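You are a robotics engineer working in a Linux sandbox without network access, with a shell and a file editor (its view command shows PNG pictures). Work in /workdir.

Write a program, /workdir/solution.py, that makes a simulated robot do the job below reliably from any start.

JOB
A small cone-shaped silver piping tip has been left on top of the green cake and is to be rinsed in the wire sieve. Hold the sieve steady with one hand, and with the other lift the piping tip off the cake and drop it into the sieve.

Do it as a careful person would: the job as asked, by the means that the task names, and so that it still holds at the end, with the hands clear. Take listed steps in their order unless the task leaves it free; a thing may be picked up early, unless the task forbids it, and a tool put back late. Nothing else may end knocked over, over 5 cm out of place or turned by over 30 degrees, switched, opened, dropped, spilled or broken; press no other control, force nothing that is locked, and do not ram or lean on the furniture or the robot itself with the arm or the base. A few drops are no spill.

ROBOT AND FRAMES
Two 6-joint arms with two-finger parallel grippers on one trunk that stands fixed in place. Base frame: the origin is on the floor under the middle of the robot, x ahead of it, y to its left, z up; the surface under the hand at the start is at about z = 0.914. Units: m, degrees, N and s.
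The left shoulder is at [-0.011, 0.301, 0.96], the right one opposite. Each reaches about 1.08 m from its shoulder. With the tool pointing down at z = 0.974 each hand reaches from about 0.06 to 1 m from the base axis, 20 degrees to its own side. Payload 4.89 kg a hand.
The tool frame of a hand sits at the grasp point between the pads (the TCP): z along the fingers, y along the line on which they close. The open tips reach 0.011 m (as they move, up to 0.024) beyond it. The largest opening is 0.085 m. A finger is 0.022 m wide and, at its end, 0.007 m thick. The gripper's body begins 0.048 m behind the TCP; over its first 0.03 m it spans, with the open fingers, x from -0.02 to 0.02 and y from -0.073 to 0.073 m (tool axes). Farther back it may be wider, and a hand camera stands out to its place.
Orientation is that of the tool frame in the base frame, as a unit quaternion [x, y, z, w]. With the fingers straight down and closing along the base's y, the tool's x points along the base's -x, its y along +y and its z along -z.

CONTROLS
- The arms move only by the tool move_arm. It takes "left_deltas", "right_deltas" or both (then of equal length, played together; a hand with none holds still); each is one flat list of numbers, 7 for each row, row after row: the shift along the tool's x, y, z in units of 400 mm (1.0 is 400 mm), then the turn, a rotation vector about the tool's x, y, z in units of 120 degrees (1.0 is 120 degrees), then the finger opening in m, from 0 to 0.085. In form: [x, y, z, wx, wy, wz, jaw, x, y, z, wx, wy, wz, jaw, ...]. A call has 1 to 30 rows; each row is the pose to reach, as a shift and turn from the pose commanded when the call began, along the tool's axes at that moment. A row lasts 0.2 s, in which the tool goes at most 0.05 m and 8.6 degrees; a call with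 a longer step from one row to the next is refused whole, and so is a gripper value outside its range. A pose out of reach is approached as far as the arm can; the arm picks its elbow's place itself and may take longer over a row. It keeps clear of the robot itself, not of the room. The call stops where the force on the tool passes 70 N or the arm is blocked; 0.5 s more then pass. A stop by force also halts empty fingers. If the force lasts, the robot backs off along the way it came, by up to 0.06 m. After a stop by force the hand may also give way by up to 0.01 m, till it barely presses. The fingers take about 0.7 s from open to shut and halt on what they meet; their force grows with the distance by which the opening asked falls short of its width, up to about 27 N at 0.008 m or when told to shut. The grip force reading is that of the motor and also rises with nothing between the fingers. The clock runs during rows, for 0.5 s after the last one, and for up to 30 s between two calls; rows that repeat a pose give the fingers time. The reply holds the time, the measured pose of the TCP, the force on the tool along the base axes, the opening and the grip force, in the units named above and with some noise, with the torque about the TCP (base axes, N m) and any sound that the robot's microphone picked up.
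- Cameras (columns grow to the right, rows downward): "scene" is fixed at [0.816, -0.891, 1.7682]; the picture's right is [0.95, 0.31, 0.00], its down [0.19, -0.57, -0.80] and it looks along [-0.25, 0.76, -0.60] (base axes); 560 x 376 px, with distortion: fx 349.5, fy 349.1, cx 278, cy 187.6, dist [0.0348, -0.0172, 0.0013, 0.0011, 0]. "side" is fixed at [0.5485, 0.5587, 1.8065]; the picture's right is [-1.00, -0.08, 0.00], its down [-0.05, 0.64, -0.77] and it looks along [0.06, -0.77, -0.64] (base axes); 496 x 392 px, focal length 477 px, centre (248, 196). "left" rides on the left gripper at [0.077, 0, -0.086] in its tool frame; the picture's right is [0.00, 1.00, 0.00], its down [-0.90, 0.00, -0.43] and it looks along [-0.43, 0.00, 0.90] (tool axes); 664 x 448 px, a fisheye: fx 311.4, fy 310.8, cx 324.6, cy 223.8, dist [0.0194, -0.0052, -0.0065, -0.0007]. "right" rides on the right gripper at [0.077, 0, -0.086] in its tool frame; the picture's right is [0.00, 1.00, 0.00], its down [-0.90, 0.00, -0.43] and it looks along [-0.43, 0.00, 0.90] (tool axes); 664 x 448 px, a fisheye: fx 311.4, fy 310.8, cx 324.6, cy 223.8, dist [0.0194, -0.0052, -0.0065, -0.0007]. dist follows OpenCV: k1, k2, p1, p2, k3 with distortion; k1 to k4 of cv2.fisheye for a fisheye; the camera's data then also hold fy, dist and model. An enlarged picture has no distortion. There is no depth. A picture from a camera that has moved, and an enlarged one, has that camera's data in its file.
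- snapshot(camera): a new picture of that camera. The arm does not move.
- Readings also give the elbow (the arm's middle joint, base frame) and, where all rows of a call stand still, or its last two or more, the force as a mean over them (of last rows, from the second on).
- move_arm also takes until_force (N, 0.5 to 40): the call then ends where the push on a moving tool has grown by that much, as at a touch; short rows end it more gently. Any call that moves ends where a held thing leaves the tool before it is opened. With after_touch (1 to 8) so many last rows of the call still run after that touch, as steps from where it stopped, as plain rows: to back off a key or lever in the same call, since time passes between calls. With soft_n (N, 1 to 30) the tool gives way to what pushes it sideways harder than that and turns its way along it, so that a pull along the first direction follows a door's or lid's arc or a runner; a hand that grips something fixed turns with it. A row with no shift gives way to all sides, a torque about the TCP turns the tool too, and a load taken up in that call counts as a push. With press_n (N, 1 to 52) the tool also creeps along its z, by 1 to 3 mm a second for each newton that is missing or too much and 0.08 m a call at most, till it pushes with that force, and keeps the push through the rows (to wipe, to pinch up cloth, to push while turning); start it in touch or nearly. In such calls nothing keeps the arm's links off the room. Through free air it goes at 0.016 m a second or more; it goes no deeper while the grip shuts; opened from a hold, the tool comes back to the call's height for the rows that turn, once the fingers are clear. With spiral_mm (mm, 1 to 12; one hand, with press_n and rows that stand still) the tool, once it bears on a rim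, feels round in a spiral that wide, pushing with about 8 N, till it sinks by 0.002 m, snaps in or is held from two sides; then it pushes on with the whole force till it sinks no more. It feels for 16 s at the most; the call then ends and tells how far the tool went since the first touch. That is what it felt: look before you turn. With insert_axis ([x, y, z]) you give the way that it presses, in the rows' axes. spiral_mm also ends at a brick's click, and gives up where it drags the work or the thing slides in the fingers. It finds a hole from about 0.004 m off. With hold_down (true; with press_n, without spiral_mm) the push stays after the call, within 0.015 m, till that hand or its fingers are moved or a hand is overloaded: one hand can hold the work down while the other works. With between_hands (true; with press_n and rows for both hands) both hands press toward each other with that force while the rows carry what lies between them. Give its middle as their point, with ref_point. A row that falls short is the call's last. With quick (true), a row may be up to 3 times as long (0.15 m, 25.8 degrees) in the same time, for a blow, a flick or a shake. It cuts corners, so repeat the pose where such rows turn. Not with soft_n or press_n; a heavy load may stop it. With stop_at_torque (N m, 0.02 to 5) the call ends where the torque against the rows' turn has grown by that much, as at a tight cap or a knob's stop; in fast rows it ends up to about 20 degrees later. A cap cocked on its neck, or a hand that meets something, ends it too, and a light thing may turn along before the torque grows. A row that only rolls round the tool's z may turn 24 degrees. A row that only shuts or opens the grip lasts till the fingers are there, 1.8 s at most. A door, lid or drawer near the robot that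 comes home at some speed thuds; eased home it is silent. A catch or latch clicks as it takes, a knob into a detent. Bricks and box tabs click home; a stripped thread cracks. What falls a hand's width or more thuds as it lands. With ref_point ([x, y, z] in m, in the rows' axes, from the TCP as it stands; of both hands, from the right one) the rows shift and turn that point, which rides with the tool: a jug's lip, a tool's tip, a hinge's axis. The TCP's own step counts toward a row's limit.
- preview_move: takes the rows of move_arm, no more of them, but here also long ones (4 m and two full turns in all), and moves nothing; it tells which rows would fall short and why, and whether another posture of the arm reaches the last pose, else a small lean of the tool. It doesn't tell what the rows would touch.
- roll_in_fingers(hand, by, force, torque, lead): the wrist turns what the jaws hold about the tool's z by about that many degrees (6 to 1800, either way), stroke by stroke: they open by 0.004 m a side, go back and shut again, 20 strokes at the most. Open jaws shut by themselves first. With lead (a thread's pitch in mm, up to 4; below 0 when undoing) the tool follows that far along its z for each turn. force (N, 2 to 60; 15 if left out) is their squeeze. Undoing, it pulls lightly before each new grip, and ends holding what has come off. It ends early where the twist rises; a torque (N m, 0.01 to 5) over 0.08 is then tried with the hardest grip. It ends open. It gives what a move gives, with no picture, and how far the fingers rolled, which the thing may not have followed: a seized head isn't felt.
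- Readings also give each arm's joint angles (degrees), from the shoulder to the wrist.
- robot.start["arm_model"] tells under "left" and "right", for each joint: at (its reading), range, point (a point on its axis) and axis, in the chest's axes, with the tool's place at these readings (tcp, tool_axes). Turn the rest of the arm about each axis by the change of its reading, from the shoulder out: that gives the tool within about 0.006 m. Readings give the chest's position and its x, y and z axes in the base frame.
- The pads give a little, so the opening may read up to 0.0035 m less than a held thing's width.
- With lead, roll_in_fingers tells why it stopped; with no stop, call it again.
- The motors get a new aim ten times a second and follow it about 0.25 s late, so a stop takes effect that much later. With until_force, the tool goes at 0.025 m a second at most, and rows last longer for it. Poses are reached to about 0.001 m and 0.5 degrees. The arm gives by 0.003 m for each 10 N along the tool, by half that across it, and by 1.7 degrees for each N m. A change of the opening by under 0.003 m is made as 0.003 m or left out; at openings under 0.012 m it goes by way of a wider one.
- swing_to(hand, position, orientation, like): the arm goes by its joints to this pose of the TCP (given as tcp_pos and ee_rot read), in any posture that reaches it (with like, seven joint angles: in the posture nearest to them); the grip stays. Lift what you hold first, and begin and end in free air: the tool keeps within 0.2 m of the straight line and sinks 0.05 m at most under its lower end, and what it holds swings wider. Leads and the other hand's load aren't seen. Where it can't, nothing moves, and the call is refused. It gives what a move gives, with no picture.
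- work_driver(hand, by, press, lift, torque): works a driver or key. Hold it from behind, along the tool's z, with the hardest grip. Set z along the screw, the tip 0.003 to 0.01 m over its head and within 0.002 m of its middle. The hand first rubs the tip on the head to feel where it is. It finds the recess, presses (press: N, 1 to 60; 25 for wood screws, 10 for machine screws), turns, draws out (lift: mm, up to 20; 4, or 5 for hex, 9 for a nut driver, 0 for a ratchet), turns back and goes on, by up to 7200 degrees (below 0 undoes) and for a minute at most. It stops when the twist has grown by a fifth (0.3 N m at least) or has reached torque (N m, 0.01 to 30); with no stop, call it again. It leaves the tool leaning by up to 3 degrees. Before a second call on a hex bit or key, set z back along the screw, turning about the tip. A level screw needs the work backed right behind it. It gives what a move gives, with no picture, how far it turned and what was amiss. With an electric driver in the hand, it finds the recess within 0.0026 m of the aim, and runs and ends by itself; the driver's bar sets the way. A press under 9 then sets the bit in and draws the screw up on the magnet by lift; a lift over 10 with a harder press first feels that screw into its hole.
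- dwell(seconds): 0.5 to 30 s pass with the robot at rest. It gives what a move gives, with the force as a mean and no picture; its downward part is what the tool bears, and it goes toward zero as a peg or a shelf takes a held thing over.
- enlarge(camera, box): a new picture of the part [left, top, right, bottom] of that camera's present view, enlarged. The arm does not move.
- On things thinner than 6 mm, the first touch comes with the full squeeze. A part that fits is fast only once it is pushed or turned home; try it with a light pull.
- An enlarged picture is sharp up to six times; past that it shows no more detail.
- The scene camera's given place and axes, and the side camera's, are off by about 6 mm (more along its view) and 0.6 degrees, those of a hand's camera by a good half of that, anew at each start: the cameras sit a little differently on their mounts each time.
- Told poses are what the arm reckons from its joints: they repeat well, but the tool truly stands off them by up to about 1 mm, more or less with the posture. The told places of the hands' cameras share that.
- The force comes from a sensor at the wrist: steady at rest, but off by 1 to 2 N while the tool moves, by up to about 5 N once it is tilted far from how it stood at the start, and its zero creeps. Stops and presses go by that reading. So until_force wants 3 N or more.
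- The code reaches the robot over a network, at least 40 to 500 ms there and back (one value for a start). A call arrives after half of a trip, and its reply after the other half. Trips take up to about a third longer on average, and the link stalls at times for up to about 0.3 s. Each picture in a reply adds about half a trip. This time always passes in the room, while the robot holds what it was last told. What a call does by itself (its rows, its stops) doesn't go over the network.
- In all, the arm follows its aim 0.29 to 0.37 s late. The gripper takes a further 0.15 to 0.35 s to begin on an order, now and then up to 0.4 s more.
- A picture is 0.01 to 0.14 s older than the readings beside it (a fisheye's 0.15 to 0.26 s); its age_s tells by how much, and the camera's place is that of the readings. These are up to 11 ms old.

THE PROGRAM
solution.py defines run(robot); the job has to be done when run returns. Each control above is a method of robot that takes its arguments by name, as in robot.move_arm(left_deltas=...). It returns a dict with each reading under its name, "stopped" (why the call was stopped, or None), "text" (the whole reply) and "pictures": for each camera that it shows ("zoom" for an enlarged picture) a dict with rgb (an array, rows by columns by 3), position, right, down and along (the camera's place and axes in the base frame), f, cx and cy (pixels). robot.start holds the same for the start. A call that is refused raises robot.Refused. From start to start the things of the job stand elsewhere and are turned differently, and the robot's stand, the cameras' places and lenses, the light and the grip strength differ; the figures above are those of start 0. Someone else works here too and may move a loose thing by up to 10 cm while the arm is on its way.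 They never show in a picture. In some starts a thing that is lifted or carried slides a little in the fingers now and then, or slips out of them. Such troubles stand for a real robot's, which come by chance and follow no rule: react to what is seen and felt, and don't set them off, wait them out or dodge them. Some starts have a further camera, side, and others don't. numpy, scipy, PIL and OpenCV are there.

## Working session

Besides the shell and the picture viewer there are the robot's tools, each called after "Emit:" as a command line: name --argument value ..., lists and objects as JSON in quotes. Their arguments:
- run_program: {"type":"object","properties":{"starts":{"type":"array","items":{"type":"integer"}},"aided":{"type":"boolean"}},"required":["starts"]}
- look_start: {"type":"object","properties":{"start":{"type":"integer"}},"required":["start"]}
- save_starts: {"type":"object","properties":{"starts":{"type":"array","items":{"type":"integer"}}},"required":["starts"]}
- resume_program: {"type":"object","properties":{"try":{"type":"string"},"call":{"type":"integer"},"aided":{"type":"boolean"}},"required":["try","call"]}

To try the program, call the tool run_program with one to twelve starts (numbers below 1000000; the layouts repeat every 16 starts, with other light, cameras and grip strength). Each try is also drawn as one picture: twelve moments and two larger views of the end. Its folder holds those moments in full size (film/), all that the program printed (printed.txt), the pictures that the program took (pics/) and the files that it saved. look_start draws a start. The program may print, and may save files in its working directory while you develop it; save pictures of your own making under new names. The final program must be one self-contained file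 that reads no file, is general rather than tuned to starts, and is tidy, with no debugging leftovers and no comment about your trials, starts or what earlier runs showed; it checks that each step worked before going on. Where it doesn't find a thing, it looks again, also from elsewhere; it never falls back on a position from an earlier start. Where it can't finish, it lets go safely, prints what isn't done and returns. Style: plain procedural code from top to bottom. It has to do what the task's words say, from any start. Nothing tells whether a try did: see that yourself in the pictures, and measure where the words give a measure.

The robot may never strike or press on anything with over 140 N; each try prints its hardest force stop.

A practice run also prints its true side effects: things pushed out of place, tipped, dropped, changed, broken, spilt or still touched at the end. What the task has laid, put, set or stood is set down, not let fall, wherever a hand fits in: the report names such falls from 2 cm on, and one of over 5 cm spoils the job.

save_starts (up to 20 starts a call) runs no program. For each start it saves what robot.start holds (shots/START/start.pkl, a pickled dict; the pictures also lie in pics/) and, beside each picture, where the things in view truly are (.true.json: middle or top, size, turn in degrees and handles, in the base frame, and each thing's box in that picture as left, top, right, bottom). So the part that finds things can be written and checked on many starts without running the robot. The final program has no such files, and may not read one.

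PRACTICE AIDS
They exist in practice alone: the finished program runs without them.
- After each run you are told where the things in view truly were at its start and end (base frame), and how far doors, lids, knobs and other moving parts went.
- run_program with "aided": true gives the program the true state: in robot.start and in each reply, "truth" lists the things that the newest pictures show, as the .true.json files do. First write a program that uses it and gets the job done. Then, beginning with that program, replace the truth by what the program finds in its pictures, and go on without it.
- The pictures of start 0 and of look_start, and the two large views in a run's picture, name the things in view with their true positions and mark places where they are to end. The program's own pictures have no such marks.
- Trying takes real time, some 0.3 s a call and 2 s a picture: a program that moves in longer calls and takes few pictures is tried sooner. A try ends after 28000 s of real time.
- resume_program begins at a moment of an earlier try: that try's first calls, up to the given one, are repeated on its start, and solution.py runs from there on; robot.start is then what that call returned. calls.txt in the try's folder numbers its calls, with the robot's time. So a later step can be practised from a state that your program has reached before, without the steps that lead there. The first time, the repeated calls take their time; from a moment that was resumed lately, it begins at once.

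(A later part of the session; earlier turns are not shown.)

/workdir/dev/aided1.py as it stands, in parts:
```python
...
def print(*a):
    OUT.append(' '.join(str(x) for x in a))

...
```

Emit:
run_program --starts '[132,134,135,136,137,138,139,140,141,142,143,197]'

```text
start 132: the program ran to its end; ended at 109 s after 56 calls; force stops 0; side effects: none; picture: runs/036_start132/film.png
truly, at the start (base frame, m): sieve middle [0.426, -0.234, 0.96], turned 107.0 degrees; large star piping tip middle [0.765, 0.161, 1.218], turned -115.0 degrees
truly, at the end (base frame, m): sieve middle [0.426, -0.234, 0.96], turned 107.0 degrees; large star piping tip middle [0.428, -0.27, 0.939], turned -160.0 degrees; blue icing smoother middle [0.635, -0.409, 0.915], turned -87.0 degrees; white pearl dish middle [0.665, -0.19, 0.924], turned -90.0 degrees; large gold pearl middle [0.752, -0.301, 0.925], turned -90.0 degrees; large gold pearl middle [0.762, -0.277, 0.925], turned -90.0 degrees; large gold pearl middle [0.763, -0.292, 0.925], turned -90.0 degrees; ramekin middle [0.825, -0.51, 0.937], turned -90.0 degrees; grey pearl dish middle [0.765, -0.295, 0.924], turned -90.0 degrees; large gold pearl middle [0.775, -0.272, 0.925], turned -90.0 degrees; large gold pearl middle [0.772, -0.305, 0.925], turned -90.0 degrees; large gold pearl middle [0.777, -0.287, 0.925], turned -90.0 degrees; pink icing comb middle [0.63, 0.05, 0.915], turned -90.0 degrees; large gold pearl middle [0.785, -0.299, 0.925], turned -90.0 degrees
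truly, parts that move: turntable platter turns from 0 (shut) to 360 (open) degrees: 0 at the start, 0 to 0.1 on the way, 0.1 at the end
Done: the piping tip lies in the sieve.

start 134: the program ran to its end; ended at 111 s after 56 calls; force stops 0; side effects: none; picture: runs/036_start134/film.png
truly, at the start (base frame, m): sieve middle [0.533, -0.063, 0.96], turned 87.0 degrees; large star piping tip middle [0.832, 0.178, 1.218], turned 93.0 degrees
truly, at the end (base frame, m): sieve middle [0.533, -0.063, 0.96], turned 88.0 degrees; large star piping tip middle [0.541, -0.122, 0.928], turned 10.0 degrees; pink icing comb middle [0.68, 0.05, 0.915], turned -90.0 degrees; blue icing smoother middle [0.685, -0.409, 0.915], turned -87.0 degrees; white pearl dish middle [0.715, -0.19, 0.924], turned -90.0 degrees; small gold pearl middle [0.705, -0.214, 0.922], turned -90.0 degrees; small gold pearl middle [0.71, -0.222, 0.922], turned -90.0 degrees; small gold pearl middle [0.727, -0.22, 0.922], turned -90.0 degrees; large gold pearl middle [0.802, -0.301, 0.925], turned -90.0 degrees; large gold pearl middle [0.813, -0.293, 0.925], turned -90.0 degrees; large gold pearl middle [0.812, -0.277, 0.925], turned -90.0 degrees; grey pearl dish middle [0.815, -0.295, 0.924], turned -90.0 degrees; large gold pearl middle [0.821, -0.305, 0.925], turned -90.0 degrees; large gold pearl middle [0.827, -0.287, 0.925], turned -90.0 degrees; large gold pearl middle [0.825, -0.273, 0.925], turned -90.0 degrees; large gold pearl middle [0.835, -0.299, 0.925], turned -90.0 degrees
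truly, parts that move: turntable platter turns from 0 (shut) to 360 (open) degrees: 0 at the start, 0 to 0.1 on the way, 0.1 at the end
Done: the piping tip lies in the sieve.

start 135: the program ran to its end; ended at 96 s after 56 calls; force stops 0; side effects: none; picture: runs/036_start135/film.png
truly, at the start (base frame, m): sieve middle [0.516, -0.037, 0.96], turned 86.0 degrees; large star piping tip middle [0.823, 0.151, 1.218], turned -95.0 degrees
truly, at the end (base frame, m): sieve middle [0.516, -0.037, 0.96], turned 86.0 degrees; large star piping tip middle [0.534, -0.089, 0.927], turned -43.0 degrees; blue icing smoother middle [0.685, -0.359, 0.915], turned -87.0 degrees; pink icing comb middle [0.68, 0.1, 0.915], turned -90.0 degrees; white pearl dish middle [0.715, -0.14, 0.924], turned -90.0 degrees; large gold pearl middle [0.802, -0.251, 0.925], turned -90.0 degrees; large gold pearl middle [0.813, -0.242, 0.925], turned -90.0 degrees; large gold pearl middle [0.812, -0.227, 0.925], turned -90.0 degrees; grey pearl dish middle [0.815, -0.245, 0.924], turned -90.0 degrees; large gold pearl middle [0.822, -0.255, 0.925], turned -90.0 degrees; large gold pearl middle [0.827, -0.237, 0.925], turned -90.0 degrees; large gold pearl middle [0.825, -0.222, 0.925], turned -90.0 degrees; large gold pearl middle [0.835, -0.249, 0.925], turned -90.0 degrees; green cake middle [0.885, 0.204, 1.122], turned -90.0 degrees
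truly, parts that move: turntable platter turns from 0 (shut) to 360 (open) degrees: 0 at the start, -0.1 to 0 on the way, -0.1 at the end
Done: the piping tip lies in the sieve.

start 136: the program ran to its end; ended at 114 s after 56 calls; force stops 0; side effects: none; picture: runs/036_start136/film.png
truly, at the start (base frame, m): sieve middle [0.464, -0.024, 0.96], turned -93.0 degrees; large star piping tip middle [0.829, 0.173, 1.218], turned 131.0 degrees
truly, at the end (base frame, m): sieve middle [0.464, -0.024, 0.96], turned -94.0 degrees; large star piping tip middle [0.458, 0.043, 0.94], turned 57.0 degrees; small gold pearl middle [0.656, -0.264, 0.922], turned -90.0 degrees; small gold pearl middle [0.658, -0.252, 0.922], turned -90.0 degrees; small gold pearl middle [0.66, -0.271, 0.922], turned -90.0 degrees; small gold pearl middle [0.662, -0.259, 0.922], turned -90.0 degrees; small gold pearl middle [0.666, -0.243, 0.922], turned -90.0 degrees; pink icing comb middle [0.63, 0.0, 0.915], turned -90.0 degrees; small gold pearl middle [0.666, -0.251, 0.922], turned -90.0 degrees; white pearl dish middle [0.665, -0.24, 0.924], turned -90.0 degrees; small gold pearl middle [0.668, -0.269, 0.922], turned -90.0 degrees; small gold pearl middle [0.671, -0.261, 0.922], turned -90.0 degrees; small gold pearl middle [0.675, -0.253, 0.922], turned -90.0 degrees; small gold pearl middle [0.676, -0.24, 0.922], turned -90.0 degrees; small gold pearl middle [0.677, -0.27, 0.922], turned -90.0 degrees; small gold pearl middle [0.679, -0.26, 0.922], turned -90.0 degrees
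truly, parts that move: turntable platter turns from 0 (shut) to 360 (open) degrees: 0 at the start, 0 to 0 on the way, 0 at the end; wooden paint brush bristles turns from 0 (shut) to 55 (open) degrees: 0.3 at the start, 0.3 to 0.3 on the way, 0.3 at the end
Done: the piping tip lies in the sieve.

start 137: the program ran to its end; ended at 100 s after 53 calls; force stops 0; side effects: tip was dragged, not carried; picture: runs/036_start137/film.png
truly, at the start (base frame, m): sieve middle [0.536, -0.137, 0.96], turned 93.0 degrees; large star piping tip middle [0.887, 0.206, 1.218], turned 47.0 degrees
truly, at the end (base frame, m): sieve middle [0.536, -0.137, 0.96], turned 93.0 degrees; large star piping tip middle [0.98, 0.191, 1.218], turned 52.0 degrees; blue icing smoother middle [0.735, -0.409, 0.915], turned -87.0 degrees; small gold pearl middle [0.758, -0.202, 0.922], turned -90.0 degrees; small gold pearl middle [0.777, -0.22, 0.922], turned -90.0 degrees; small gold pearl middle [0.779, -0.21, 0.922], turned -90.0 degrees; white pearl dish middle [0.765, -0.19, 0.924], turned -90.0 degrees; large gold pearl middle [0.852, -0.301, 0.925], turned -90.0 degrees; pink icing comb middle [0.73, 0.05, 0.915], turned -90.0 degrees; large gold pearl middle [0.863, -0.293, 0.925], turned -90.0 degrees; large gold pearl middle [0.862, -0.277, 0.925], turned -90.0 degrees; grey pearl dish middle [0.865, -0.295, 0.924], turned -90.0 degrees; large gold pearl middle [0.871, -0.305, 0.925], turned -90.0 degrees; large gold pearl middle [0.877, -0.287, 0.925], turned -90.0 degrees; large gold pearl middle [0.875, -0.273, 0.925], turned -90.0 degrees; large gold pearl middle [0.885, -0.299, 0.925], turned -90.0 degrees
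truly, parts that move: turntable platter turns from 0 (shut) to 360 (open) degrees: 0 at the start, 0 to 0 on the way, -0 at the end
Not done: the piping tip is not known to be in the sieve, because there is no room to grip the piping tip where it lies.

start 138: the program ran to its end; ended at 110 s after 56 calls; force stops 0; side effects: none; picture: runs/036_start138/film.png
truly, at the start (base frame, m): sieve middle [0.515, -0.17, 0.96], turned 87.0 degrees; large star piping tip middle [0.818, 0.213, 1.218], turned 114.0 degrees
truly, at the end (base frame, m): sieve middle [0.517, -0.17, 0.96], turned 87.0 degrees; large star piping tip middle [0.535, -0.224, 0.926], turned 30.0 degrees; white pearl dish middle [0.715, -0.14, 0.924], turned -90.0 degrees; blue icing smoother middle [0.685, -0.359, 0.915], turned -87.0 degrees; large gold pearl middle [0.802, -0.251, 0.925], turned -90.0 degrees; large gold pearl middle [0.812, -0.227, 0.925], turned -90.0 degrees; large gold pearl middle [0.813, -0.243, 0.925], turned -90.0 degrees; grey pearl dish middle [0.815, -0.245, 0.924], turned -90.0 degrees; large gold pearl middle [0.825, -0.223, 0.925], turned -90.0 degrees; large gold pearl middle [0.821, -0.255, 0.925], turned -90.0 degrees; large gold pearl middle [0.827, -0.237, 0.925], turned -90.0 degrees; pink icing comb middle [0.68, 0.1, 0.915], turned -90.0 degrees; large gold pearl middle [0.835, -0.249, 0.925], turned -90.0 degrees
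truly, parts that move: turntable platter turns from 0 (shut) to 360 (open) degrees: 0 at the start, 0 to 0 on the way, -0 at the end
Done: the piping tip lies in the sieve.

start 139: the program ran to its end; ended at 90 s after 56 calls; force stops 0; side effects: none; picture: runs/036_start139/film.png
truly, at the start (base frame, m): sieve middle [0.574, -0.106, 0.96], turned -91.0 degrees; large star piping tip middle [0.91, 0.147, 1.218], turned -47.0 degrees
truly, at the end (base frame, m): sieve middle [0.574, -0.106, 0.96], turned -91.0 degrees; large star piping tip middle [0.581, -0.068, 0.929], turned -154.0 degrees; blue icing smoother middle [0.735, -0.359, 0.915], turned -87.0 degrees; pink icing comb middle [0.73, 0.1, 0.915], turned -90.0 degrees; small gold pearl middle [0.777, -0.17, 0.922], turned -90.0 degrees; white pearl dish middle [0.765, -0.14, 0.924], turned -90.0 degrees; large gold pearl middle [0.852, -0.251, 0.925], turned -90.0 degrees; large gold pearl middle [0.863, -0.242, 0.925], turned -90.0 degrees; large gold pearl middle [0.862, -0.227, 0.925], turned -90.0 degrees; grey pearl dish middle [0.865, -0.245, 0.924], turned -90.0 degrees; large gold pearl middle [0.872, -0.255, 0.925], turned -90.0 degrees; large gold pearl middle [0.877, -0.237, 0.925], turned -90.0 degrees; large gold pearl middle [0.875, -0.222, 0.925], turned -90.0 degrees; large gold pearl middle [0.885, -0.249, 0.925], turned -90.0 degrees; green cake middle [0.935, 0.204, 1.122], turned -90.0 degrees; turntable platter middle [0.931, 0.195, 1.037], turned to -0.3 degrees (shut 0.0, open 360.0)
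truly, parts that move: turntable platter turns from 0 (shut) to 360 (open) degrees: 0 at the start, -0.3 to 0 on the way, -0.3 at the end
Done: the piping tip lies in the sieve.

start 140: the program ran to its end; ended at 96 s after 56 calls; force stops 0; side effects: none; picture: runs/036_start140/film.png
truly, at the start (base frame, m): sieve middle [0.496, -0.201, 0.96], turned 100.0 degrees; large star piping tip middle [0.849, 0.14, 1.218], turned 44.0 degrees
truly, at the end (base frame, m): sieve middle [0.496, -0.201, 0.96], turned 100.0 degrees; large star piping tip middle [0.516, -0.26, 0.928], turned 166.0 degrees; blue icing smoother middle [0.685, -0.459, 0.915], turned -87.0 degrees; white pearl dish middle [0.715, -0.24, 0.924], turned -90.0 degrees; pink icing comb middle [0.68, 0.0, 0.915], turned -90.0 degrees; large gold pearl middle [0.802, -0.351, 0.925], turned -90.0 degrees; large gold pearl middle [0.813, -0.343, 0.925], turned -90.0 degrees; large gold pearl middle [0.821, -0.355, 0.925], turned -90.0 degrees; grey pearl dish middle [0.815, -0.345, 0.924], turned -90.0 degrees; large gold pearl middle [0.811, -0.327, 0.925], turned -90.0 degrees; large gold pearl middle [0.827, -0.337, 0.925], turned -90.0 degrees; large gold pearl middle [0.835, -0.349, 0.925], turned -90.0 degrees; large gold pearl middle [0.825, -0.323, 0.925], turned -90.0 degrees; ramekin middle [0.875, -0.56, 0.937], turned -90.0 degrees
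truly, parts that move: turntable platter turns from 0 (shut) to 360 (open) degrees: 0 at the start, 0 to 0 on the way, -0 at the end
Done: the piping tip lies in the sieve.

start 141: the program ran to its end; ended at 110 s after 56 calls; force stops 0; side effects: none; picture: runs/036_start141/film.png
truly, at the start (base frame, m): sieve middle [0.484, -0.159, 0.96], turned 98.0 degrees; large star piping tip middle [0.815, 0.15, 1.218], turned 12.0 degrees
truly, at the end (base frame, m): sieve middle [0.486, -0.159, 0.96], turned 99.0 degrees; large star piping tip middle [0.512, -0.205, 0.926], turned -141.0 degrees; blue icing smoother middle [0.685, -0.409, 0.915], turned -87.0 degrees; white pearl dish middle [0.715, -0.19, 0.924], turned -90.0 degrees; pink icing comb middle [0.68, 0.05, 0.915], turned -90.0 degrees; large gold pearl middle [0.802, -0.301, 0.925], turned -90.0 degrees; large gold pearl middle [0.812, -0.277, 0.925], turned -90.0 degrees; large gold pearl middle [0.813, -0.293, 0.925], turned -90.0 degrees; large gold pearl middle [0.821, -0.305, 0.925], turned -90.0 degrees; grey pearl dish middle [0.815, -0.295, 0.924], turned -90.0 degrees; large gold pearl middle [0.825, -0.273, 0.925], turned -90.0 degrees; large gold pearl middle [0.827, -0.287, 0.925], turned -90.0 degrees; large gold pearl middle [0.835, -0.299, 0.925], turned -90.0 degrees
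truly, parts that move: turntable platter turns from 0 (shut) to 360 (open) degrees: 0 at the start, -0.1 to 0 on the way, -0.1 at the end
Done: the piping tip lies in the sieve.

start 142: the program ran to its end; ended at 103 s after 56 calls; force stops 0; side effects: none; picture: runs/036_start142/film.png
truly, at the start (base frame, m): sieve middle [0.504, -0.222, 0.96], turned 98.0 degrees; large star piping tip middle [0.846, 0.165, 1.218], turned 126.0 degrees
truly, at the end (base frame, m): sieve middle [0.504, -0.222, 0.96], turned 98.0 degrees; large star piping tip middle [0.518, -0.279, 0.928], turned 17.0 degrees; blue icing smoother middle [0.685, -0.459, 0.915], turned -87.0 degrees; white pearl dish middle [0.715, -0.24, 0.924], turned -90.0 degrees; large gold pearl middle [0.802, -0.351, 0.925], turned -90.0 degrees; pink icing comb middle [0.68, 0.0, 0.915], turned -90.0 degrees; large gold pearl middle [0.813, -0.342, 0.925], turned -90.0 degrees; large gold pearl middle [0.822, -0.355, 0.925], turned -90.0 degrees; grey pearl dish middle [0.815, -0.345, 0.924], turned -90.0 degrees; large gold pearl middle [0.812, -0.327, 0.925], turned -90.0 degrees; large gold pearl middle [0.827, -0.337, 0.925], turned -90.0 degrees; large gold pearl middle [0.835, -0.349, 0.925], turned -90.0 degrees; large gold pearl middle [0.825, -0.322, 0.925], turned -90.0 degrees; ramekin middle [0.875, -0.56, 0.937], turned -90.0 degrees
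truly, parts that move: turntable platter turns from 0 (shut) to 360 (open) degrees: 0 at the start, -0.1 to 0 on the way, -0.1 at the end; wooden paint brush bristles turns from 0 (shut) to 55 (open) degrees: 0.3 at the start, 0.3 to 0.3 on the way, 0.3 at the end
Done: the piping tip lies in the sieve.

start 143: the program ran to its end; ended at 95 s after 59 calls; force stops 0; side effects: none; picture: runs/036_start143/film.png
truly, at the start (base frame, m): sieve middle [0.456, 0.065, 0.96], turned -87.0 degrees; large star piping tip middle [0.865, 0.17, 1.218], turned -111.0 degrees
truly, at the end (base frame, m): sieve middle [0.456, 0.065, 0.96], turned -88.0 degrees; large star piping tip middle [0.467, 0.113, 0.926], turned -13.0 degrees; small gold pearl middle [0.708, -0.202, 0.922], turned -90.0 degrees; small gold pearl middle [0.706, -0.214, 0.922], turned -90.0 degrees; small gold pearl middle [0.716, -0.193, 0.922], turned -90.0 degrees; small gold pearl middle [0.712, -0.209, 0.922], turned -90.0 degrees; white pearl dish middle [0.715, -0.19, 0.924], turned -90.0 degrees; small gold pearl middle [0.71, -0.221, 0.922], turned -90.0 degrees; small gold pearl middle [0.716, -0.201, 0.922], turned -90.0 degrees; small gold pearl middle [0.718, -0.219, 0.922], turned -90.0 degrees; small gold pearl middle [0.721, -0.211, 0.922], turned -90.0 degrees; small gold pearl middle [0.726, -0.19, 0.922], turned -90.0 degrees; small gold pearl middle [0.725, -0.203, 0.922], turned -90.0 degrees; small gold pearl middle [0.731, -0.197, 0.922], turned -90.0 degrees; small gold pearl middle [0.729, -0.21, 0.922], turned -90.0 degrees; small gold pearl middle [0.737, -0.191, 0.922], turned -90.0 degrees
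truly, parts that move: turntable platter turns from 0 (shut) to 360 (open) degrees: 0 at the start, 0 to 0 on the way, -0 at the end
Done: the piping tip lies in the sieve.

start 197: the program ran to its end; ended at 178 s after 92 calls; force stops 0; side effects: none; picture: runs/036_start197/film.png
truly, at the start (base frame, m): sieve middle [0.469, -0.136, 0.96], turned 89.0 degrees; large star piping tip middle [0.815, 0.08, 1.218], turned 19.0 degrees
truly, at the end (base frame, m): sieve middle [0.46, -0.126, 0.953], turned 90.0 degrees; large star piping tip middle [0.458, -0.181, 0.933], turned 15.0 degrees; small gold pearl middle [0.658, -0.252, 0.922], turned -90.0 degrees; white pearl dish middle [0.665, -0.24, 0.924], turned -90.0 degrees; pink icing comb middle [0.63, 0.0, 0.915], turned -90.0 degrees; small gold pearl middle [0.655, -0.264, 0.922], turned -90.0 degrees; small gold pearl middle [0.66, -0.272, 0.922], turned -90.0 degrees; small gold pearl middle [0.671, -0.261, 0.922], turned -90.0 degrees; small gold pearl middle [0.668, -0.269, 0.922], turned -90.0 degrees; small gold pearl middle [0.679, -0.26, 0.922], turned -90.0 degrees; small gold pearl middle [0.677, -0.27, 0.922], turned -90.0 degrees; small gold pearl middle [0.684, -0.267, 0.922], turned -90.0 degrees; blue icing smoother middle [0.635, -0.459, 0.915], turned -87.0 degrees; large gold pearl middle [0.752, -0.351, 0.925], turned -90.0 degrees; large gold pearl middle [0.761, -0.327, 0.925], turned -90.0 degrees; large gold pearl middle [0.763, -0.343, 0.925], turned -90.0 degrees
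truly, parts that move: turntable platter turns from 0 (shut) to 360 (open) degrees: 0 at the start, 0 to 0 on the way, -0 at the end
Done: the piping tip lies in the sieve.
```

```bash
cd /workdir && python3 - <<'EOF'
import glob
for d in sorted(glob.glob('runs/036_start*')):
    seq=''.join({'snapshot':'s','enlarge':'e','move_arm':'m','dwell':'D'}[l.split()[-1]] for l in open(d+'/calls.txt') if l.strip())
    print(d[5:],seq)
EOF
cmp solution.py dev/final_v2.py; sed -n '/^def bring_tip_to_sieve/,$p' solution.py
```

```text
036_start132 smsmmsemsemsemsemsesemsssmsemsemmsemmmmmmmmmDmsemmsemsem
036_start134 smsmmsemsemsemsemsesemsssmsemsemmsemmmmmmmmmDmsemmsemsem
036_start135 smsmmsemsemsemsemsesemsssmsemsemmsemmmmmmmmmDmsemmsemsem
036_start136 smsmmsemsemsemsemsesemsssmsemsemmsemmmmmmmmmDmsemmsemsem
036_start137 smsmmsemsemsemsemsesemsssmsemsemmsemmDmsemsmssssmsemm
036_start138 smsmmsemsemsemsemsesemsssmsemsemmsemmmmmmmmmDmsemmsemsem
036_start139 smsmmsemsemsemsemsesemsssmsemsemmsemmmmmmmmmDmsemmsemsem
036_start140 smsmmsemsemsemsemsesemsssmsemsemmsemmmmmmmmmDmsemmsemsem
036_start141 smsmmsemsemsemsemsesemsssmsemsemmsemmmmmmmmmDmsemmsemsem
036_start142 smsmmsemsemsemsemsesemsssmsemsemmsemmmmmmmmmDmsemmsemsem
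036_start143 smsmmsemsemsemsemsesemsssmsemseemsemmsemmmmmmmmDmsemmsemsem
036_start197 smsmmsemsemsemmmsemsemsemsemsemsemmmmmsemsemsemsemsemsesemsssmsemsemmsemmmmmmmmmDmsemmsemsem
def bring_tip_to_sieve(robot, job):
    """Pick the tip up and drop it in; where it is missed or slips out, find it and try again."""
    tip = find_tip_on_cake(robot, job)
    for _ in range(6):
        need(tip is not None, "the piping tip was not found")
        if not sieve_is_held(job):
            let_go_of_sieve(robot, job)
            hold_sieve(robot, job)
            note_surroundings(robot, job)
        if pick_tip(robot, job, tip):
            drop_in_sieve(robot, job)
        job["reading"] = robot.dwell(seconds=1.5)
        if tip_is_in_sieve(robot, job):
            return
        tip = find_fallen_tip(robot, job)
    need(False, "the piping tip could not be brought to the sieve")


def run(robot):
    start = robot.start
    job = {"reading": start, "neutral": neutral_greenness(start["pictures"]["left"])}
    job["mount"] = {hand: mount_error(start["pictures"][hand], start, hand) for hand in ("left", "right")}
    job["start"] = {hand: hand_pose(job, hand) for hand in ("left", "right")}
    try:
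        find_sieve(robot, job)
        home = job["sieve"]
        find_cake(robot, job)
        hold_sieve(robot, job)
        for _ in range(2):
            if sieve_shift(home, job["sieve"]) > 0.035:
                put_sieve_back(robot, job, home)
        note_surroundings(robot, job)
        bring_tip_to_sieve(robot, job)
        let_go_of_sieve(robot, job)
        need(look_at_sieve(robot, job) < 0.03 and tip_is_in_sieve(robot, job), "the sieve moved as it was let go")
        travel(robot, job, "right", shifted(hand_pose(job, "right"), [0.0, -0.05, 0.1]), OPEN)
        print("Done: the piping tip lies in the sieve.")
    except (RuntimeError, robot.Refused) as trouble:
        print(f"Not done: the piping tip is not known to be in the sieve, because {trouble}.")
        if tip_is_held(job):
            set_tip_down(robot, job)
        let_go_of_sieve(robot, job)
```

```bash
cd /workdir; ls runs/036_start137 runs/036_start137/pics; cat runs/036_start137/printed.txt; cat runs/036_start137/calls.txt; wc -l solution.py dev/main.py; cat dev/mk.sh
```

```text
runs/036_start137:
calls.txt
film
film.png
pics
printed.txt
solution.py

runs/036_start137/pics:
000_left.json
000_left.png
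000_right.json
000_right.png
000_scene.json
000_scene.png
000_side.json
000_side.png
001_right.json
001_right.png
004_left.json
004_left.png
008_left.json
008_left.png
009_zoom.json
009_zoom.png
012_left.json
012_left.png
013_zoom.json
013_zoom.png
016_left.json
016_left.png
017_zoom.json
017_zoom.png
020_left.json
020_left.png
021_zoom.json
021_zoom.png
023_left.json
023_left.png
025_zoom.json
025_zoom.png
026_left.json
026_left.png
027_zoom.json
027_zoom.png
029_scene.json
029_scene.png
030_left.json
030_left.png
031_side.json
031_side.png
033_left.json
033_left.png
034_zoom.json
034_zoom.png
037_left.json
037_left.png
038_zoom.json
038_zoom.png
042_left.json
042_left.png
043_zoom.json
043_zoom.png
050_left.json
050_left.png
051_zoom.json
051_zoom.png
053_left.json
053_left.png
056_scene.json
056_scene.png
057_left.json
057_left.png
058_side.json
058_side.png
059_left.json
059_left.png
062_left.json
062_left.png
063_zoom.json
063_zoom.png
Not done: the piping tip is not known to be in the sieve, because there is no room to grip the piping tip where it lies.
1 0.4 s snapshot
2 5.7 s move_arm
3 5.9 s snapshot
4 10.7 s move_arm
5 13.9 s move_arm
6 14.1 s snapshot
7 14.4 s enlarge
8 19.2 s move_arm
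9 19.5 s snapshot
10 19.8 s enlarge
11 25.0 s move_arm
12 25.2 s snapshot
13 25.6 s enlarge
14 31.3 s move_arm
15 31.5 s snapshot
16 31.7 s enlarge
17 36.2 s move_arm
18 36.4 s snapshot
19 36.6 s enlarge
20 37.7 s snapshot
21 38.0 s enlarge
22 41.3 s move_arm
23 41.5 s snapshot
24 41.8 s snapshot
25 42.0 s snapshot
26 43.8 s move_arm
27 44.0 s snapshot
28 44.3 s enlarge
29 50.9 s move_arm
30 51.0 s snapshot
31 51.3 s enlarge
32 57.7 s move_arm
33 59.3 s move_arm
34 59.4 s snapshot
35 59.7 s enlarge
36 69.3 s move_arm
37 70.9 s move_arm
38 73.1 s dwell
39 77.0 s move_arm
40 77.2 s snapshot
41 77.5 s enlarge
42 79.2 s move_arm
43 79.4 s snapshot
44 82.8 s move_arm
45 82.9 s snapshot
46 83.4 s snapshot
47 83.8 s snapshot
48 84.2 s snapshot
49 88.2 s move_arm
50 88.4 s snapshot
51 88.7 s enlarge
52 98.3 s move_arm
53 100.3 s move_arm
  960 solution.py
  968 dev/main.py
 1928 total
#!/bin/bash
# mk.sh SLIP SEED : dev build;  mk.sh final : clean build
cd /workdir
if [ "$1" = final ]; then grep -v "^ *note(" dev/main.py > solution.py; else (cat dev/main.py; echo "SLIP=$1; SEED=${2:-0}; MODE=\"$3\""; cat dev/harness.py) > solution.py; fi
python3 -m py_compile solution.py
```

```bash
cd /workdir; sed -n 1,420p dev/main.py
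```

```text
"""Hold the wire sieve with the right hand; with the left, lift the piping tip off the cake and drop it in.

A hand's pose is the array (x, y, z, heading, pitch): the TCP, the heading of the fingers and their angle below
level, in degrees. The jaws always close level, with the hand's camera below or behind the fingers.
The dict `job` holds the newest reading and all that has been found so far.
"""
import cv2
import numpy as np
from scipy.ndimage import map_coordinates
from scipy.spatial.transform import Rotation

UP = np.array([0.0, 0.0, 1.0])
OPEN = 0.085
WRIST = 0.242  # from the TCP back to the wrist's bend
COUNTER = 0.914

# The sieve's pose is (x, y, heading of the handle, lean toward the handle), taken at the middle of the rim.
SIEVE_LEANS = (6.3, 21.3)  # standing on its bottom, and rocked over till the handle rests on the counter
RIM_Z = COUNTER + 0.078
RIM_RADIUS = 0.0865
HOOK_WIRE = [(-0.0905, 0.0155), (-0.1046, 0.0137), (-0.110, 0.008), (-0.110, 0.0)]
HANDLE_WIRE = [(0.0905, 0.0188), (0.120, 0.009), (0.2274, 0.0116), (0.2344, 0.008), (0.238, 0.0)]
SIEVE_GRIPS = [(0.166, 0.0255), (-0.1066, 0.033)]  # handle and hook: place along the sieve, width

# Round things, as (height, radius) of their circles.
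PLATTER_TOP = COUNTER + 0.132
PLATTER_RADIUS = 0.152
CAKE_TOP = PLATTER_TOP + 0.151
CAKE_RADIUS = 0.104
CAKE = [(PLATTER_TOP, CAKE_RADIUS), (CAKE_TOP, CAKE_RADIUS)]
BOWL = [(0.0, 0.087), (-0.012, 0.085), (-0.03, 0.079), (-0.048, 0.069), (-0.064, 0.056)]
TIP = [(0.0, 0.0125), (0.033, 0.0079), (0.042, 0.0038)]
TEETH = [(0.035, 0.005), (0.038, 0.003)]  # inside the star at the tip's point
LEAST_LIKENESS, GOOD_LIKENESS = 0.39, 0.55

# About the cake's axis: the cake, the turntable's platter and its foot, as cylinders (radius, bottom, top);
# the wall cupboard and its bar handles, as boxes (low corner, high corner).
CAKE_STAND = [(CAKE_RADIUS, PLATTER_TOP, CAKE_TOP), (PLATTER_RADIUS, PLATTER_TOP - 0.028, PLATTER_TOP),
              (0.092, COUNTER, PLATTER_TOP)]
CUPBOARD = [((-0.02, -0.6, 1.38), (0.4, 1.5, 2.5)), ((-0.06, -0.24, 1.405), (0.0, -0.14, 1.6))]


# ---------------------------------------------------------------- geometry

def unit(v):
    return v / np.linalg.norm(v, axis=-1, keepdims=True)


def heading(degrees):
    a = np.radians(degrees)
    return np.stack([np.cos(a), np.sin(a), np.zeros_like(a)], axis=-1)


def wrapped(degrees):
    return (degrees + 180) % 360 - 180


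def grid(*axes):
    return np.stack(np.meshgrid(*axes, indexing="ij"), axis=-1).reshape(-1, len(axes))


def climb(score, best, steps, rounds):
    """Pattern search for the highest score, halving the steps each round; score takes many tries at once."""
    steps = np.array(steps, float)
    pattern = grid(*[np.arange(-2, 3) if step else [0] for step in steps])
    for level in range(rounds):
        for _ in range(5):
            tries = best + pattern * steps / 2 ** level
            values = score(tries)
            k = np.argmax(values)
            best = tries[k]
            if np.abs(pattern[k]).max() < 2:
                break
    return best, values[k]


def round_body(base, axis, circles):
    """Points on the circles of a round thing."""
    a = np.linspace(0, 2 * np.pi, 32, endpoint=False)[:, None]
    side = unit(np.cross(axis, UP if abs(axis[2]) < 0.5 else [1.0, 0.0, 0.0]))
    circle = np.cos(a) * side + np.sin(a) * np.cross(axis, side)
    return np.vstack([base + height * axis + radius * circle for height, radius in circles])


def on_sieve(poses, points):
    """Where points (along, across) of the rim's plane lie, for each of the sieve's poses."""
    poses = np.atleast_2d(poses)
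    level = heading(poses[:, 2])[:, None]
    lean = np.radians(poses[:, 3])[:, None, None]
    middle = np.column_stack([poses[:, :2], np.interp(poses[:, 3], SIEVE_LEANS, (RIM_Z, RIM_Z + 0.0075))])[:, None]
    return middle + points[:, :1] * (np.cos(lean) * level - np.sin(lean) * UP) + points[:, 1:] * np.cross(UP, level)


def sieve_shift(was, now):
    """How far the rim has moved from one of the sieve's poses to another."""
    before, after = on_sieve([was, now], np.array([[-0.06, 0.0], [0.06, 0.0]]))
    return np.linalg.norm(after - before, axis=1).mean()


def sieve_wires():
    """Points on the rim, the hook and the handle, each with its outward direction."""
    ring = heading(np.arange(0.0, 360.0, 4.0))[:, :2]
    wires = [(RIM_RADIUS * ring, ring)]
    for corners in (np.array(HOOK_WIRE), np.array(HANDLE_WIRE)):
        points, outward = [], []
        for a, b in zip(corners, corners[1:]):
            n = int(np.linalg.norm(b - a) / 0.003) + 1
            points += [a + (k + 0.5) / n * (b - a) for k in range(n)]
            outward += [np.sign(a[0]) * unit(np.array([a[1] - b[1], b[0] - a[0]]))] * n
        wires.append(tuple(np.vstack([half, np.array(half) * [1, -1]]) for half in (points, outward)))
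    return wires


def bowl_bottom(sieve):
    return np.array([sieve[0], sieve[1], COUNTER]) + 0.01 * heading(sieve[2])


def is_on_cake(place):
    return place[2] > CAKE_TOP - 0.01


def tip_body(place, turn, circles):
    """Circles of the tip at a place on a surface: standing (turn None), or lying with its point toward that heading."""
    if turn is None:
        return round_body(place, UP, circles)
    axis = unit(heading(turn) - 0.14 * UP)
    return round_body(place + 0.010 * UP - 0.016 * axis, axis, circles)


# ---------------------------------------------------------------- cameras

def project(cam, points):
    x, y, z = np.array([cam["right"], cam["down"], cam["along"]]) @ (np.reshape(points, (-1, 3)) - cam["position"]).T
    k = cam.get("dist")
    if cam.get("model") == "fisheye":
        r = np.hypot(x, y) + 1e-12
        t = np.arctan2(r, z)
        scale = t * np.polyval([k[3], k[2], k[1], k[0], 1], t * t) / r
        u, v = x * scale, y * scale
    else:
        u, v = x / np.maximum(z, 1e-3), y / np.maximum(z, 1e-3)
        if k is not None:
            r2 = np.minimum(u * u + v * v, 2.0)
            scale = np.polyval([k[4], k[1], k[0], 1], r2)
            u, v = (u * scale + 2 * k[2] * u * v + k[3] * (r2 + 2 * u * u),
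                    v * scale + 2 * k[3] * u * v + k[2] * (r2 + 2 * v * v))
    return np.column_stack([cam["cx"] + cam["f"] * u, cam["cy"] + cam.get("fy", cam["f"]) * v])


def rays(cam, pixels):
    """Unit directions, in the base frame, in which these pixels look."""
    bent = (np.reshape(pixels, (-1, 2)) - [cam["cx"], cam["cy"]]) / [cam["f"], cam.get("fy", cam["f"])]
    k = cam.get("dist")
    if cam.get("model") == "fisheye":
        r = np.linalg.norm(bent, axis=1) + 1e-12
        t = r
        for _ in range(6):
            t = r / np.polyval([k[3], k[2], k[1], k[0], 1], t * t)
        local = np.column_stack([bent * (np.sin(t) / r)[:, None], np.cos(t)])
    else:
        if k is not None:
            bent = cv2.undistortPoints(bent[:, None], np.eye(3), np.array(k, float))[:, 0]
        local = unit(np.column_stack([bent, np.ones(len(bent))]))
    return local @ np.array([cam["right"], cam["down"], cam["along"]])


def on_level(cam, pixel, z):
    """Where a pixel's ray meets the level z."""
    ray = rays(cam, pixel)[0]
    return cam["position"] + ray * (z - cam["position"][2]) / min(ray[2], -1e-3)


def pixels_per_m(cam, point):
    return cam["f"] / np.linalg.norm(point - cam["position"])


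def read(image, pixels):
    return map_coordinates(image, pixels.T[::-1], order=1, cval=np.nan)


def sample(image, cam, points):
    return read(image, project(cam, points)).reshape(points.shape[:-1])


def brightness(cam, blur):
    return np.log(cv2.GaussianBlur(cam["rgb"].astype(np.float32).mean(axis=2), (0, 0), blur) + 8)


def greenness(cam):
    return np.log(cv2.GaussianBlur(cam["rgb"].astype(np.float32), (0, 0), 1.0) + 20) @ np.float32([-0.35, 1, -0.65])


def neutral_greenness(cam):
    """The camera's colour cast, from the white and grey that fill most of a wide picture."""
    top = cam["rgb"].max(axis=2)
    return np.median(greenness(cam)[(top > 60) & (top < 250)])


def mount_error(cam, reading, hand):
    """How far a hand's camera sits from its told place (tool axes), from where it sees the open fingers."""
    tcp, axes = tool_frame(reading, hand)
    image = brightness(cam, 0.8)
    edge, outward = [], []
    for side in (-1, 1):
        y = side * OPEN / 2
        corners = np.array([[0.011, y + side * 0.007, 0.011], [0.011, y, 0.011],
                            [-0.011, y, 0.011], [-0.011, y, -0.026]])
        for a, b, out in zip(corners, corners[1:], ([0.7, 0, 0.7], [0, -side, 0], [0, -side, 0])):
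            edge += [a + t * (b - a) for t in np.linspace(0.1, 0.9, 8)]
            outward += [out] * 8
    outward = np.array(outward) @ axes.T

    def score(shifts, reach=0.0005):
        at = tcp + (np.array(edge) - shifts[:, None]) @ axes.T
        step = sample(image, cam, at + reach * outward) - sample(image, cam, at - reach * outward)
        return np.tanh(np.nan_to_num(step)).mean(axis=1)

    span = np.arange(-0.012, 0.0121, 0.0015)
    tries = grid(span, span, 1.5 * span)
    shift, value = climb(score, tries[np.argmax(score(tries, 0.001))], [0.0005] * 3, 3)
    return shift if value > 0.2 else np.zeros(3)


def corrected(job, cam, name):
    """The picture, with a hand's camera at its true place."""
    position = np.array(cam["position"], float)
    if name in job["mount"]:
        position += tool_frame(job["reading"], name)[1] @ job["mount"][name]
    return dict(cam, position=position)


def picture(robot, job, name):
    return corrected(job, robot.snapshot(camera=name)["pictures"][name], name)


def close_up(robot, job, wide, points):
    """An enlarged picture of these points, from the left hand, whose present wide picture is given."""
    pixels = project(wide, points)
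    size = np.array(wide["rgb"].shape[1::-1])
    low = np.clip(pixels.min(axis=0) - 8, 0, size - 60)
    high = np.clip(pixels.max(axis=0) + 8, low + 60, size)
    reply = robot.enlarge(camera="left", box=[int(v) for v in (*low, *high)])
    return corrected(job, reply["pictures"]["zoom"], "left")


# ---------------------------------------------------------------- finding things in a picture

def blobs(mask):
    """The labels of a mask's patches, and (label, area, middle) of each patch, the largest first."""
    opened = cv2.morphologyEx(mask.astype(np.uint8), cv2.MORPH_OPEN, np.ones((3, 3), np.uint8))
    count, labels, stats, middles = cv2.connectedComponentsWithStats(opened)
    return labels, sorted(((k, stats[k, cv2.CC_STAT_AREA], middles[k]) for k in range(1, count)), key=lambda b: -b[1])


def filled_hull(shape, pixels):
    return cv2.fillConvexPoly(np.zeros(shape, np.uint8), cv2.convexHull(np.round(pixels).astype(np.int32)), 1) > 0


def outline(cam, body):
    """Pixels all round a convex body's outline, and at each the way outward, in pixels for a metre."""
    hull = cv2.convexHull(project(cam, body).astype(np.float32))[:, 0]
    hull = np.vstack([hull, hull[:1]])
    run = np.r_[0, np.cumsum(np.linalg.norm(np.diff(hull, axis=0), axis=1))]
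    at = np.linspace(0, run[-1], 96, endpoint=False)
    edge = np.column_stack([np.interp(at, run, hull[:, k]) for k in (0, 1)])
    outward = unit(np.roll(edge, -1, axis=0) - np.roll(edge, 1, axis=0) + 1e-9)[:, ::-1] * [1, -1]
    return edge, outward * pixels_per_m(cam, body.mean(axis=0))


def steps_across(image, line, low, high):
    """How much the image rises from low to high (m, outward) at each point of an outline."""
    edge, outward = line
    return np.nan_to_num(read(image, edge + high * outward) - read(image, edge + low * outward))


def rim_places(thin, cam, leans):
    """For each lean, the three places where thin lines look most like the sieve's rim, as (x, y, lean)."""
    xs, ys, zs = np.arange(0.2, 0.85, 0.003), np.arange(-0.7, 0.7, 0.003), RIM_Z + np.arange(-0.02, 0.045, 0.01)
    layers = np.nan_to_num(sample(thin, cam, grid(xs, ys, zs))).reshape(len(xs), len(ys), len(zs))
    dx, dy = np.mgrid[-35:36, -35:36] * 0.003
    radius, sector = np.hypot(dx, dy), np.degrees(np.arctan2(dy, dx)) % 360 // 30
    arcs = []
    for k in range(12):
        on, beside = ((sector == k) & (abs(radius - r) < 0.005) for r in (RIM_RADIUS - 0.002, RIM_RADIUS + 0.011))
        arcs.append(cv2.filter2D(layers, -1, on / on.sum() - beside / beside.sum()))
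    places = []
    for lean in leans:
        heights = on_sieve([0, 0, 0, lean], RIM_RADIUS * heading(np.arange(0.0, 360.0, 30.0))[:, :2])[0, :, 2]
        levels = np.abs(heights[:, None] - zs).argmin(axis=1)
        rings = [[arc[..., level] for arc, level in zip(arcs, np.roll(levels, k))] for k in range(12)]
        rims = np.sort(rings, axis=1)[:, 1:8].mean(axis=1).max(axis=0)
        for _ in range(3):
            i, j = np.unravel_index(np.argmax(rims), rims.shape)
            rims[max(0, i - 15):i + 16, max(0, j - 15):j + 16] = -1
            places.append((xs[i], ys[j], lean))
    return places


def sieve_in(cam, last=None, held=False):
    """The sieve's pose, by matching its rim, hook and handle to thin dark lines; None if it isn't there.

    The pose in which it was last seen is tried too. Fingers hide the end that they hold, so a held sieve
    keeps that pose's heading and lean.
    """
    scale = cam["f"] / (1.1 * (cam["position"][2] - RIM_Z))
    kernel = cv2.getStructuringElement(cv2.MORPH_ELLIPSE, (2 * int(0.0045 * scale + 1) + 1,) * 2)
    thin = np.tanh(cv2.morphologyEx(brightness(cam, 0.5), cv2.MORPH_BLACKHAT, kernel) / 0.25)
    thin = cv2.GaussianBlur(thin, (0, 0), max(0.7, 0.0008 * scale))
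    wires = sieve_wires()

    def score(poses, weights=(0.45, 0.1, 0.45)):
        total = 0
        for (points, outward), weight in zip(wires, weights):
            on, beside = (sample(thin, cam, on_sieve(poses, at)) for at in (points, points + 0.006 * outward))
            total = total + weight * np.nan_to_num(on - beside).mean(axis=1)
        return total

    turns, leans = (last[2:3], last[3:]) if held else (np.arange(-180, 180, 15), SIEVE_LEANS)
    far, near = np.arange(-0.021, 0.022, 0.003), (-0.003, 0.0, 0.003)
    guesses = [] if last is None else [last]
    for x, y, lean in rim_places(thin, cam, leans):
        tries = []
        for turn in turns:
            rims = grid(x + far, y + far, [turn], [lean])
            rim = rims[np.argmax(score(rims, weights=[1.0]))]
            tries += list(rim + grid(near, near, [0] if held else np.arange(-7.5, 7.5, 2.5), [0]))
        guesses.append(tries[np.argmax(score(tries))])
    fits = [climb(score, guess, [0.002, 0.002, 0 if held else 1, 0], 3) for guess in guesses]
    pose, value = max(fits, key=lambda fit: fit[1])
    note('sieve', pose, value)
    return pose if value > 0.22 else None


def green_patch(job, cam):
    """How green each pixel is, and the mask of the largest green patch."""
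    green = greenness(cam) - job["neutral"]
    labels, found = blobs(green > 0.11)
    return green, labels == (found[0][0] if found else -1)


def cake_in(job, cam):
    """The foot of the cake's axis (x, y, 0), by matching its outline to the green patch; None if it isn't there."""
    _, patch = green_patch(job, cam)
    if patch.sum() < 1500:
        return None
    image = cv2.GaussianBlur(patch.astype(np.float32), (0, 0), 1.0)
    cake = on_level(cam, np.argwhere(patch).mean(axis=0)[::-1], (PLATTER_TOP + CAKE_TOP) / 2) * [1, 1, 0]

    def score(tries):
        return [steps_across(image, outline(cam, round_body(t, UP, CAKE)), reach, -reach).mean() for t in tries]

    for reach in (0.04, 0.015, 0.005):
        cake, value = climb(score, cake, [reach / 2, reach / 2, 0], 2)
    note('cake', cake, value)
    return cake if value > 0.45 else None


def spots_on_cake(job, cam):
    """Places on the cake's top where something dark and not green stands or lies."""
    green, patch = green_patch(job, cam)
    top = filled_hull(patch.shape, project(cam, round_body(job["cake"], UP, [(CAKE_TOP, CAKE_RADIUS - 0.004)])))
    if (patch & top).sum() < 200:
        return []
    light = brightness(cam, 1.0)
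    inside = top & filled_hull(patch.shape, np.argwhere(patch)[:, ::-1])
    odd = inside & (green < 0.6 * np.median(green[patch & top])) & (light < np.median(light[patch & top]))
    places = [(on_level(cam, middle, CAKE_TOP + 0.015), area) for _, area, middle in blobs(odd)[1][:3]]
    return [place - 0.015 * UP for place, area in places if area / pixels_per_m(cam, place) ** 2 > 15e-6]


def new_dark_spots(before, now, blur):
    """(middle pixel, area in pixels) of what is darker now than it was in a like picture."""
    rows, columns = now["rgb"].shape[:2]
    pixels = grid(np.arange(rows), np.arange(columns))[:, ::-1]
    seen = now["position"] + (now["position"][2] - COUNTER) * rays(now, pixels)
    then = sample(brightness(before, blur), before, seen).reshape(rows, columns)
    light = brightness(now, blur)
    then = np.nan_to_num(then + np.nanmedian(light - then)).astype(np.float32)
    darker = (cv2.erode(then, np.ones((3, 3), np.uint8)) - light > 0.15) & (then > np.median(then) - 0.8)
    return [(middle, area) for _, area, middle in blobs(darker)[1]]


def place_seen(job, cam, pixel):
    """The place, on the cake, its platter or the counter, of a small thing seen at this pixel."""
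    for level, radius in ((CAKE_TOP, CAKE_RADIUS), (PLATTER_TOP, PLATTER_RADIUS), (COUNTER, np.inf)):
        place = on_level(cam, pixel, level + 0.012) - 0.012 * UP
        if np.linalg.norm((place - job["cake"])[:2]) < radius:
            return place


def edge_maps(cam, scale):
    """Sharp edges, as cosine and sine of twice their direction; the strongest of them; and the brightness."""
    light = brightness(cam, 1.0)
    down, right = np.gradient(light - cv2.GaussianBlur(light, (0, 0), max(2.0, 0.0006 * scale)))
    size, twice = np.hypot(down, right), 2 * np.arctan2(down, right)
    size /= np.median(size) + 1e-5
    return np.tanh(size / 6) * np.cos(twice), np.tanh(size / 6) * np.sin(twice), np.tanh(size / 12), light


def tip_likeness(cam, maps, reach, place, turn):
    """The tip's outline is sharp, unlike a shadow's, and its teeth are full of edges. On the cake it is also dark."""
    cosine, sine, strong, light = maps
    edge, outward = outline(cam, tip_body(place, turn, TIP))
    twice = 2 * np.arctan2(outward[:, 1], outward[:, 0])
    sharp = np.nan_to_num(read(cosine, edge) * np.cos(twice) + read(sine, edge) * np.sin(twice)).mean()
    teeth = np.nan_to_num(sample(strong, cam, tip_body(place, turn, TEETH))).mean()
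    fade = np.sqrt(0.0005 / reach)  # blur thins the outline's share, so the others go down with it
    if not is_on_cake(place):
        return 0.7 * sharp + 0.3 * fade * teeth
    dark = np.tanh(steps_across(light, (edge, outward), -reach, reach) / 0.12).mean()
    return 0.45 * sharp + fade * (0.3 * teeth + 0.25 * dark)


def tip_in(cam, near):
    """Fit the tip, standing and lying, about a place, from coarse to fine. Gives (place, turn, likeness)."""
    along = unit((near - cam["position"]) * [1, 1, 0])
    axes = np.array([along, np.cross(UP, along), UP])
    scale = pixels_per_m(cam, near)
    fine = edge_maps(cam, scale)
    maps = {reach: [cv2.GaussianBlur(image, (0, 0), max(0.7, 0.55 * reach * scale)) for image in fine]
```

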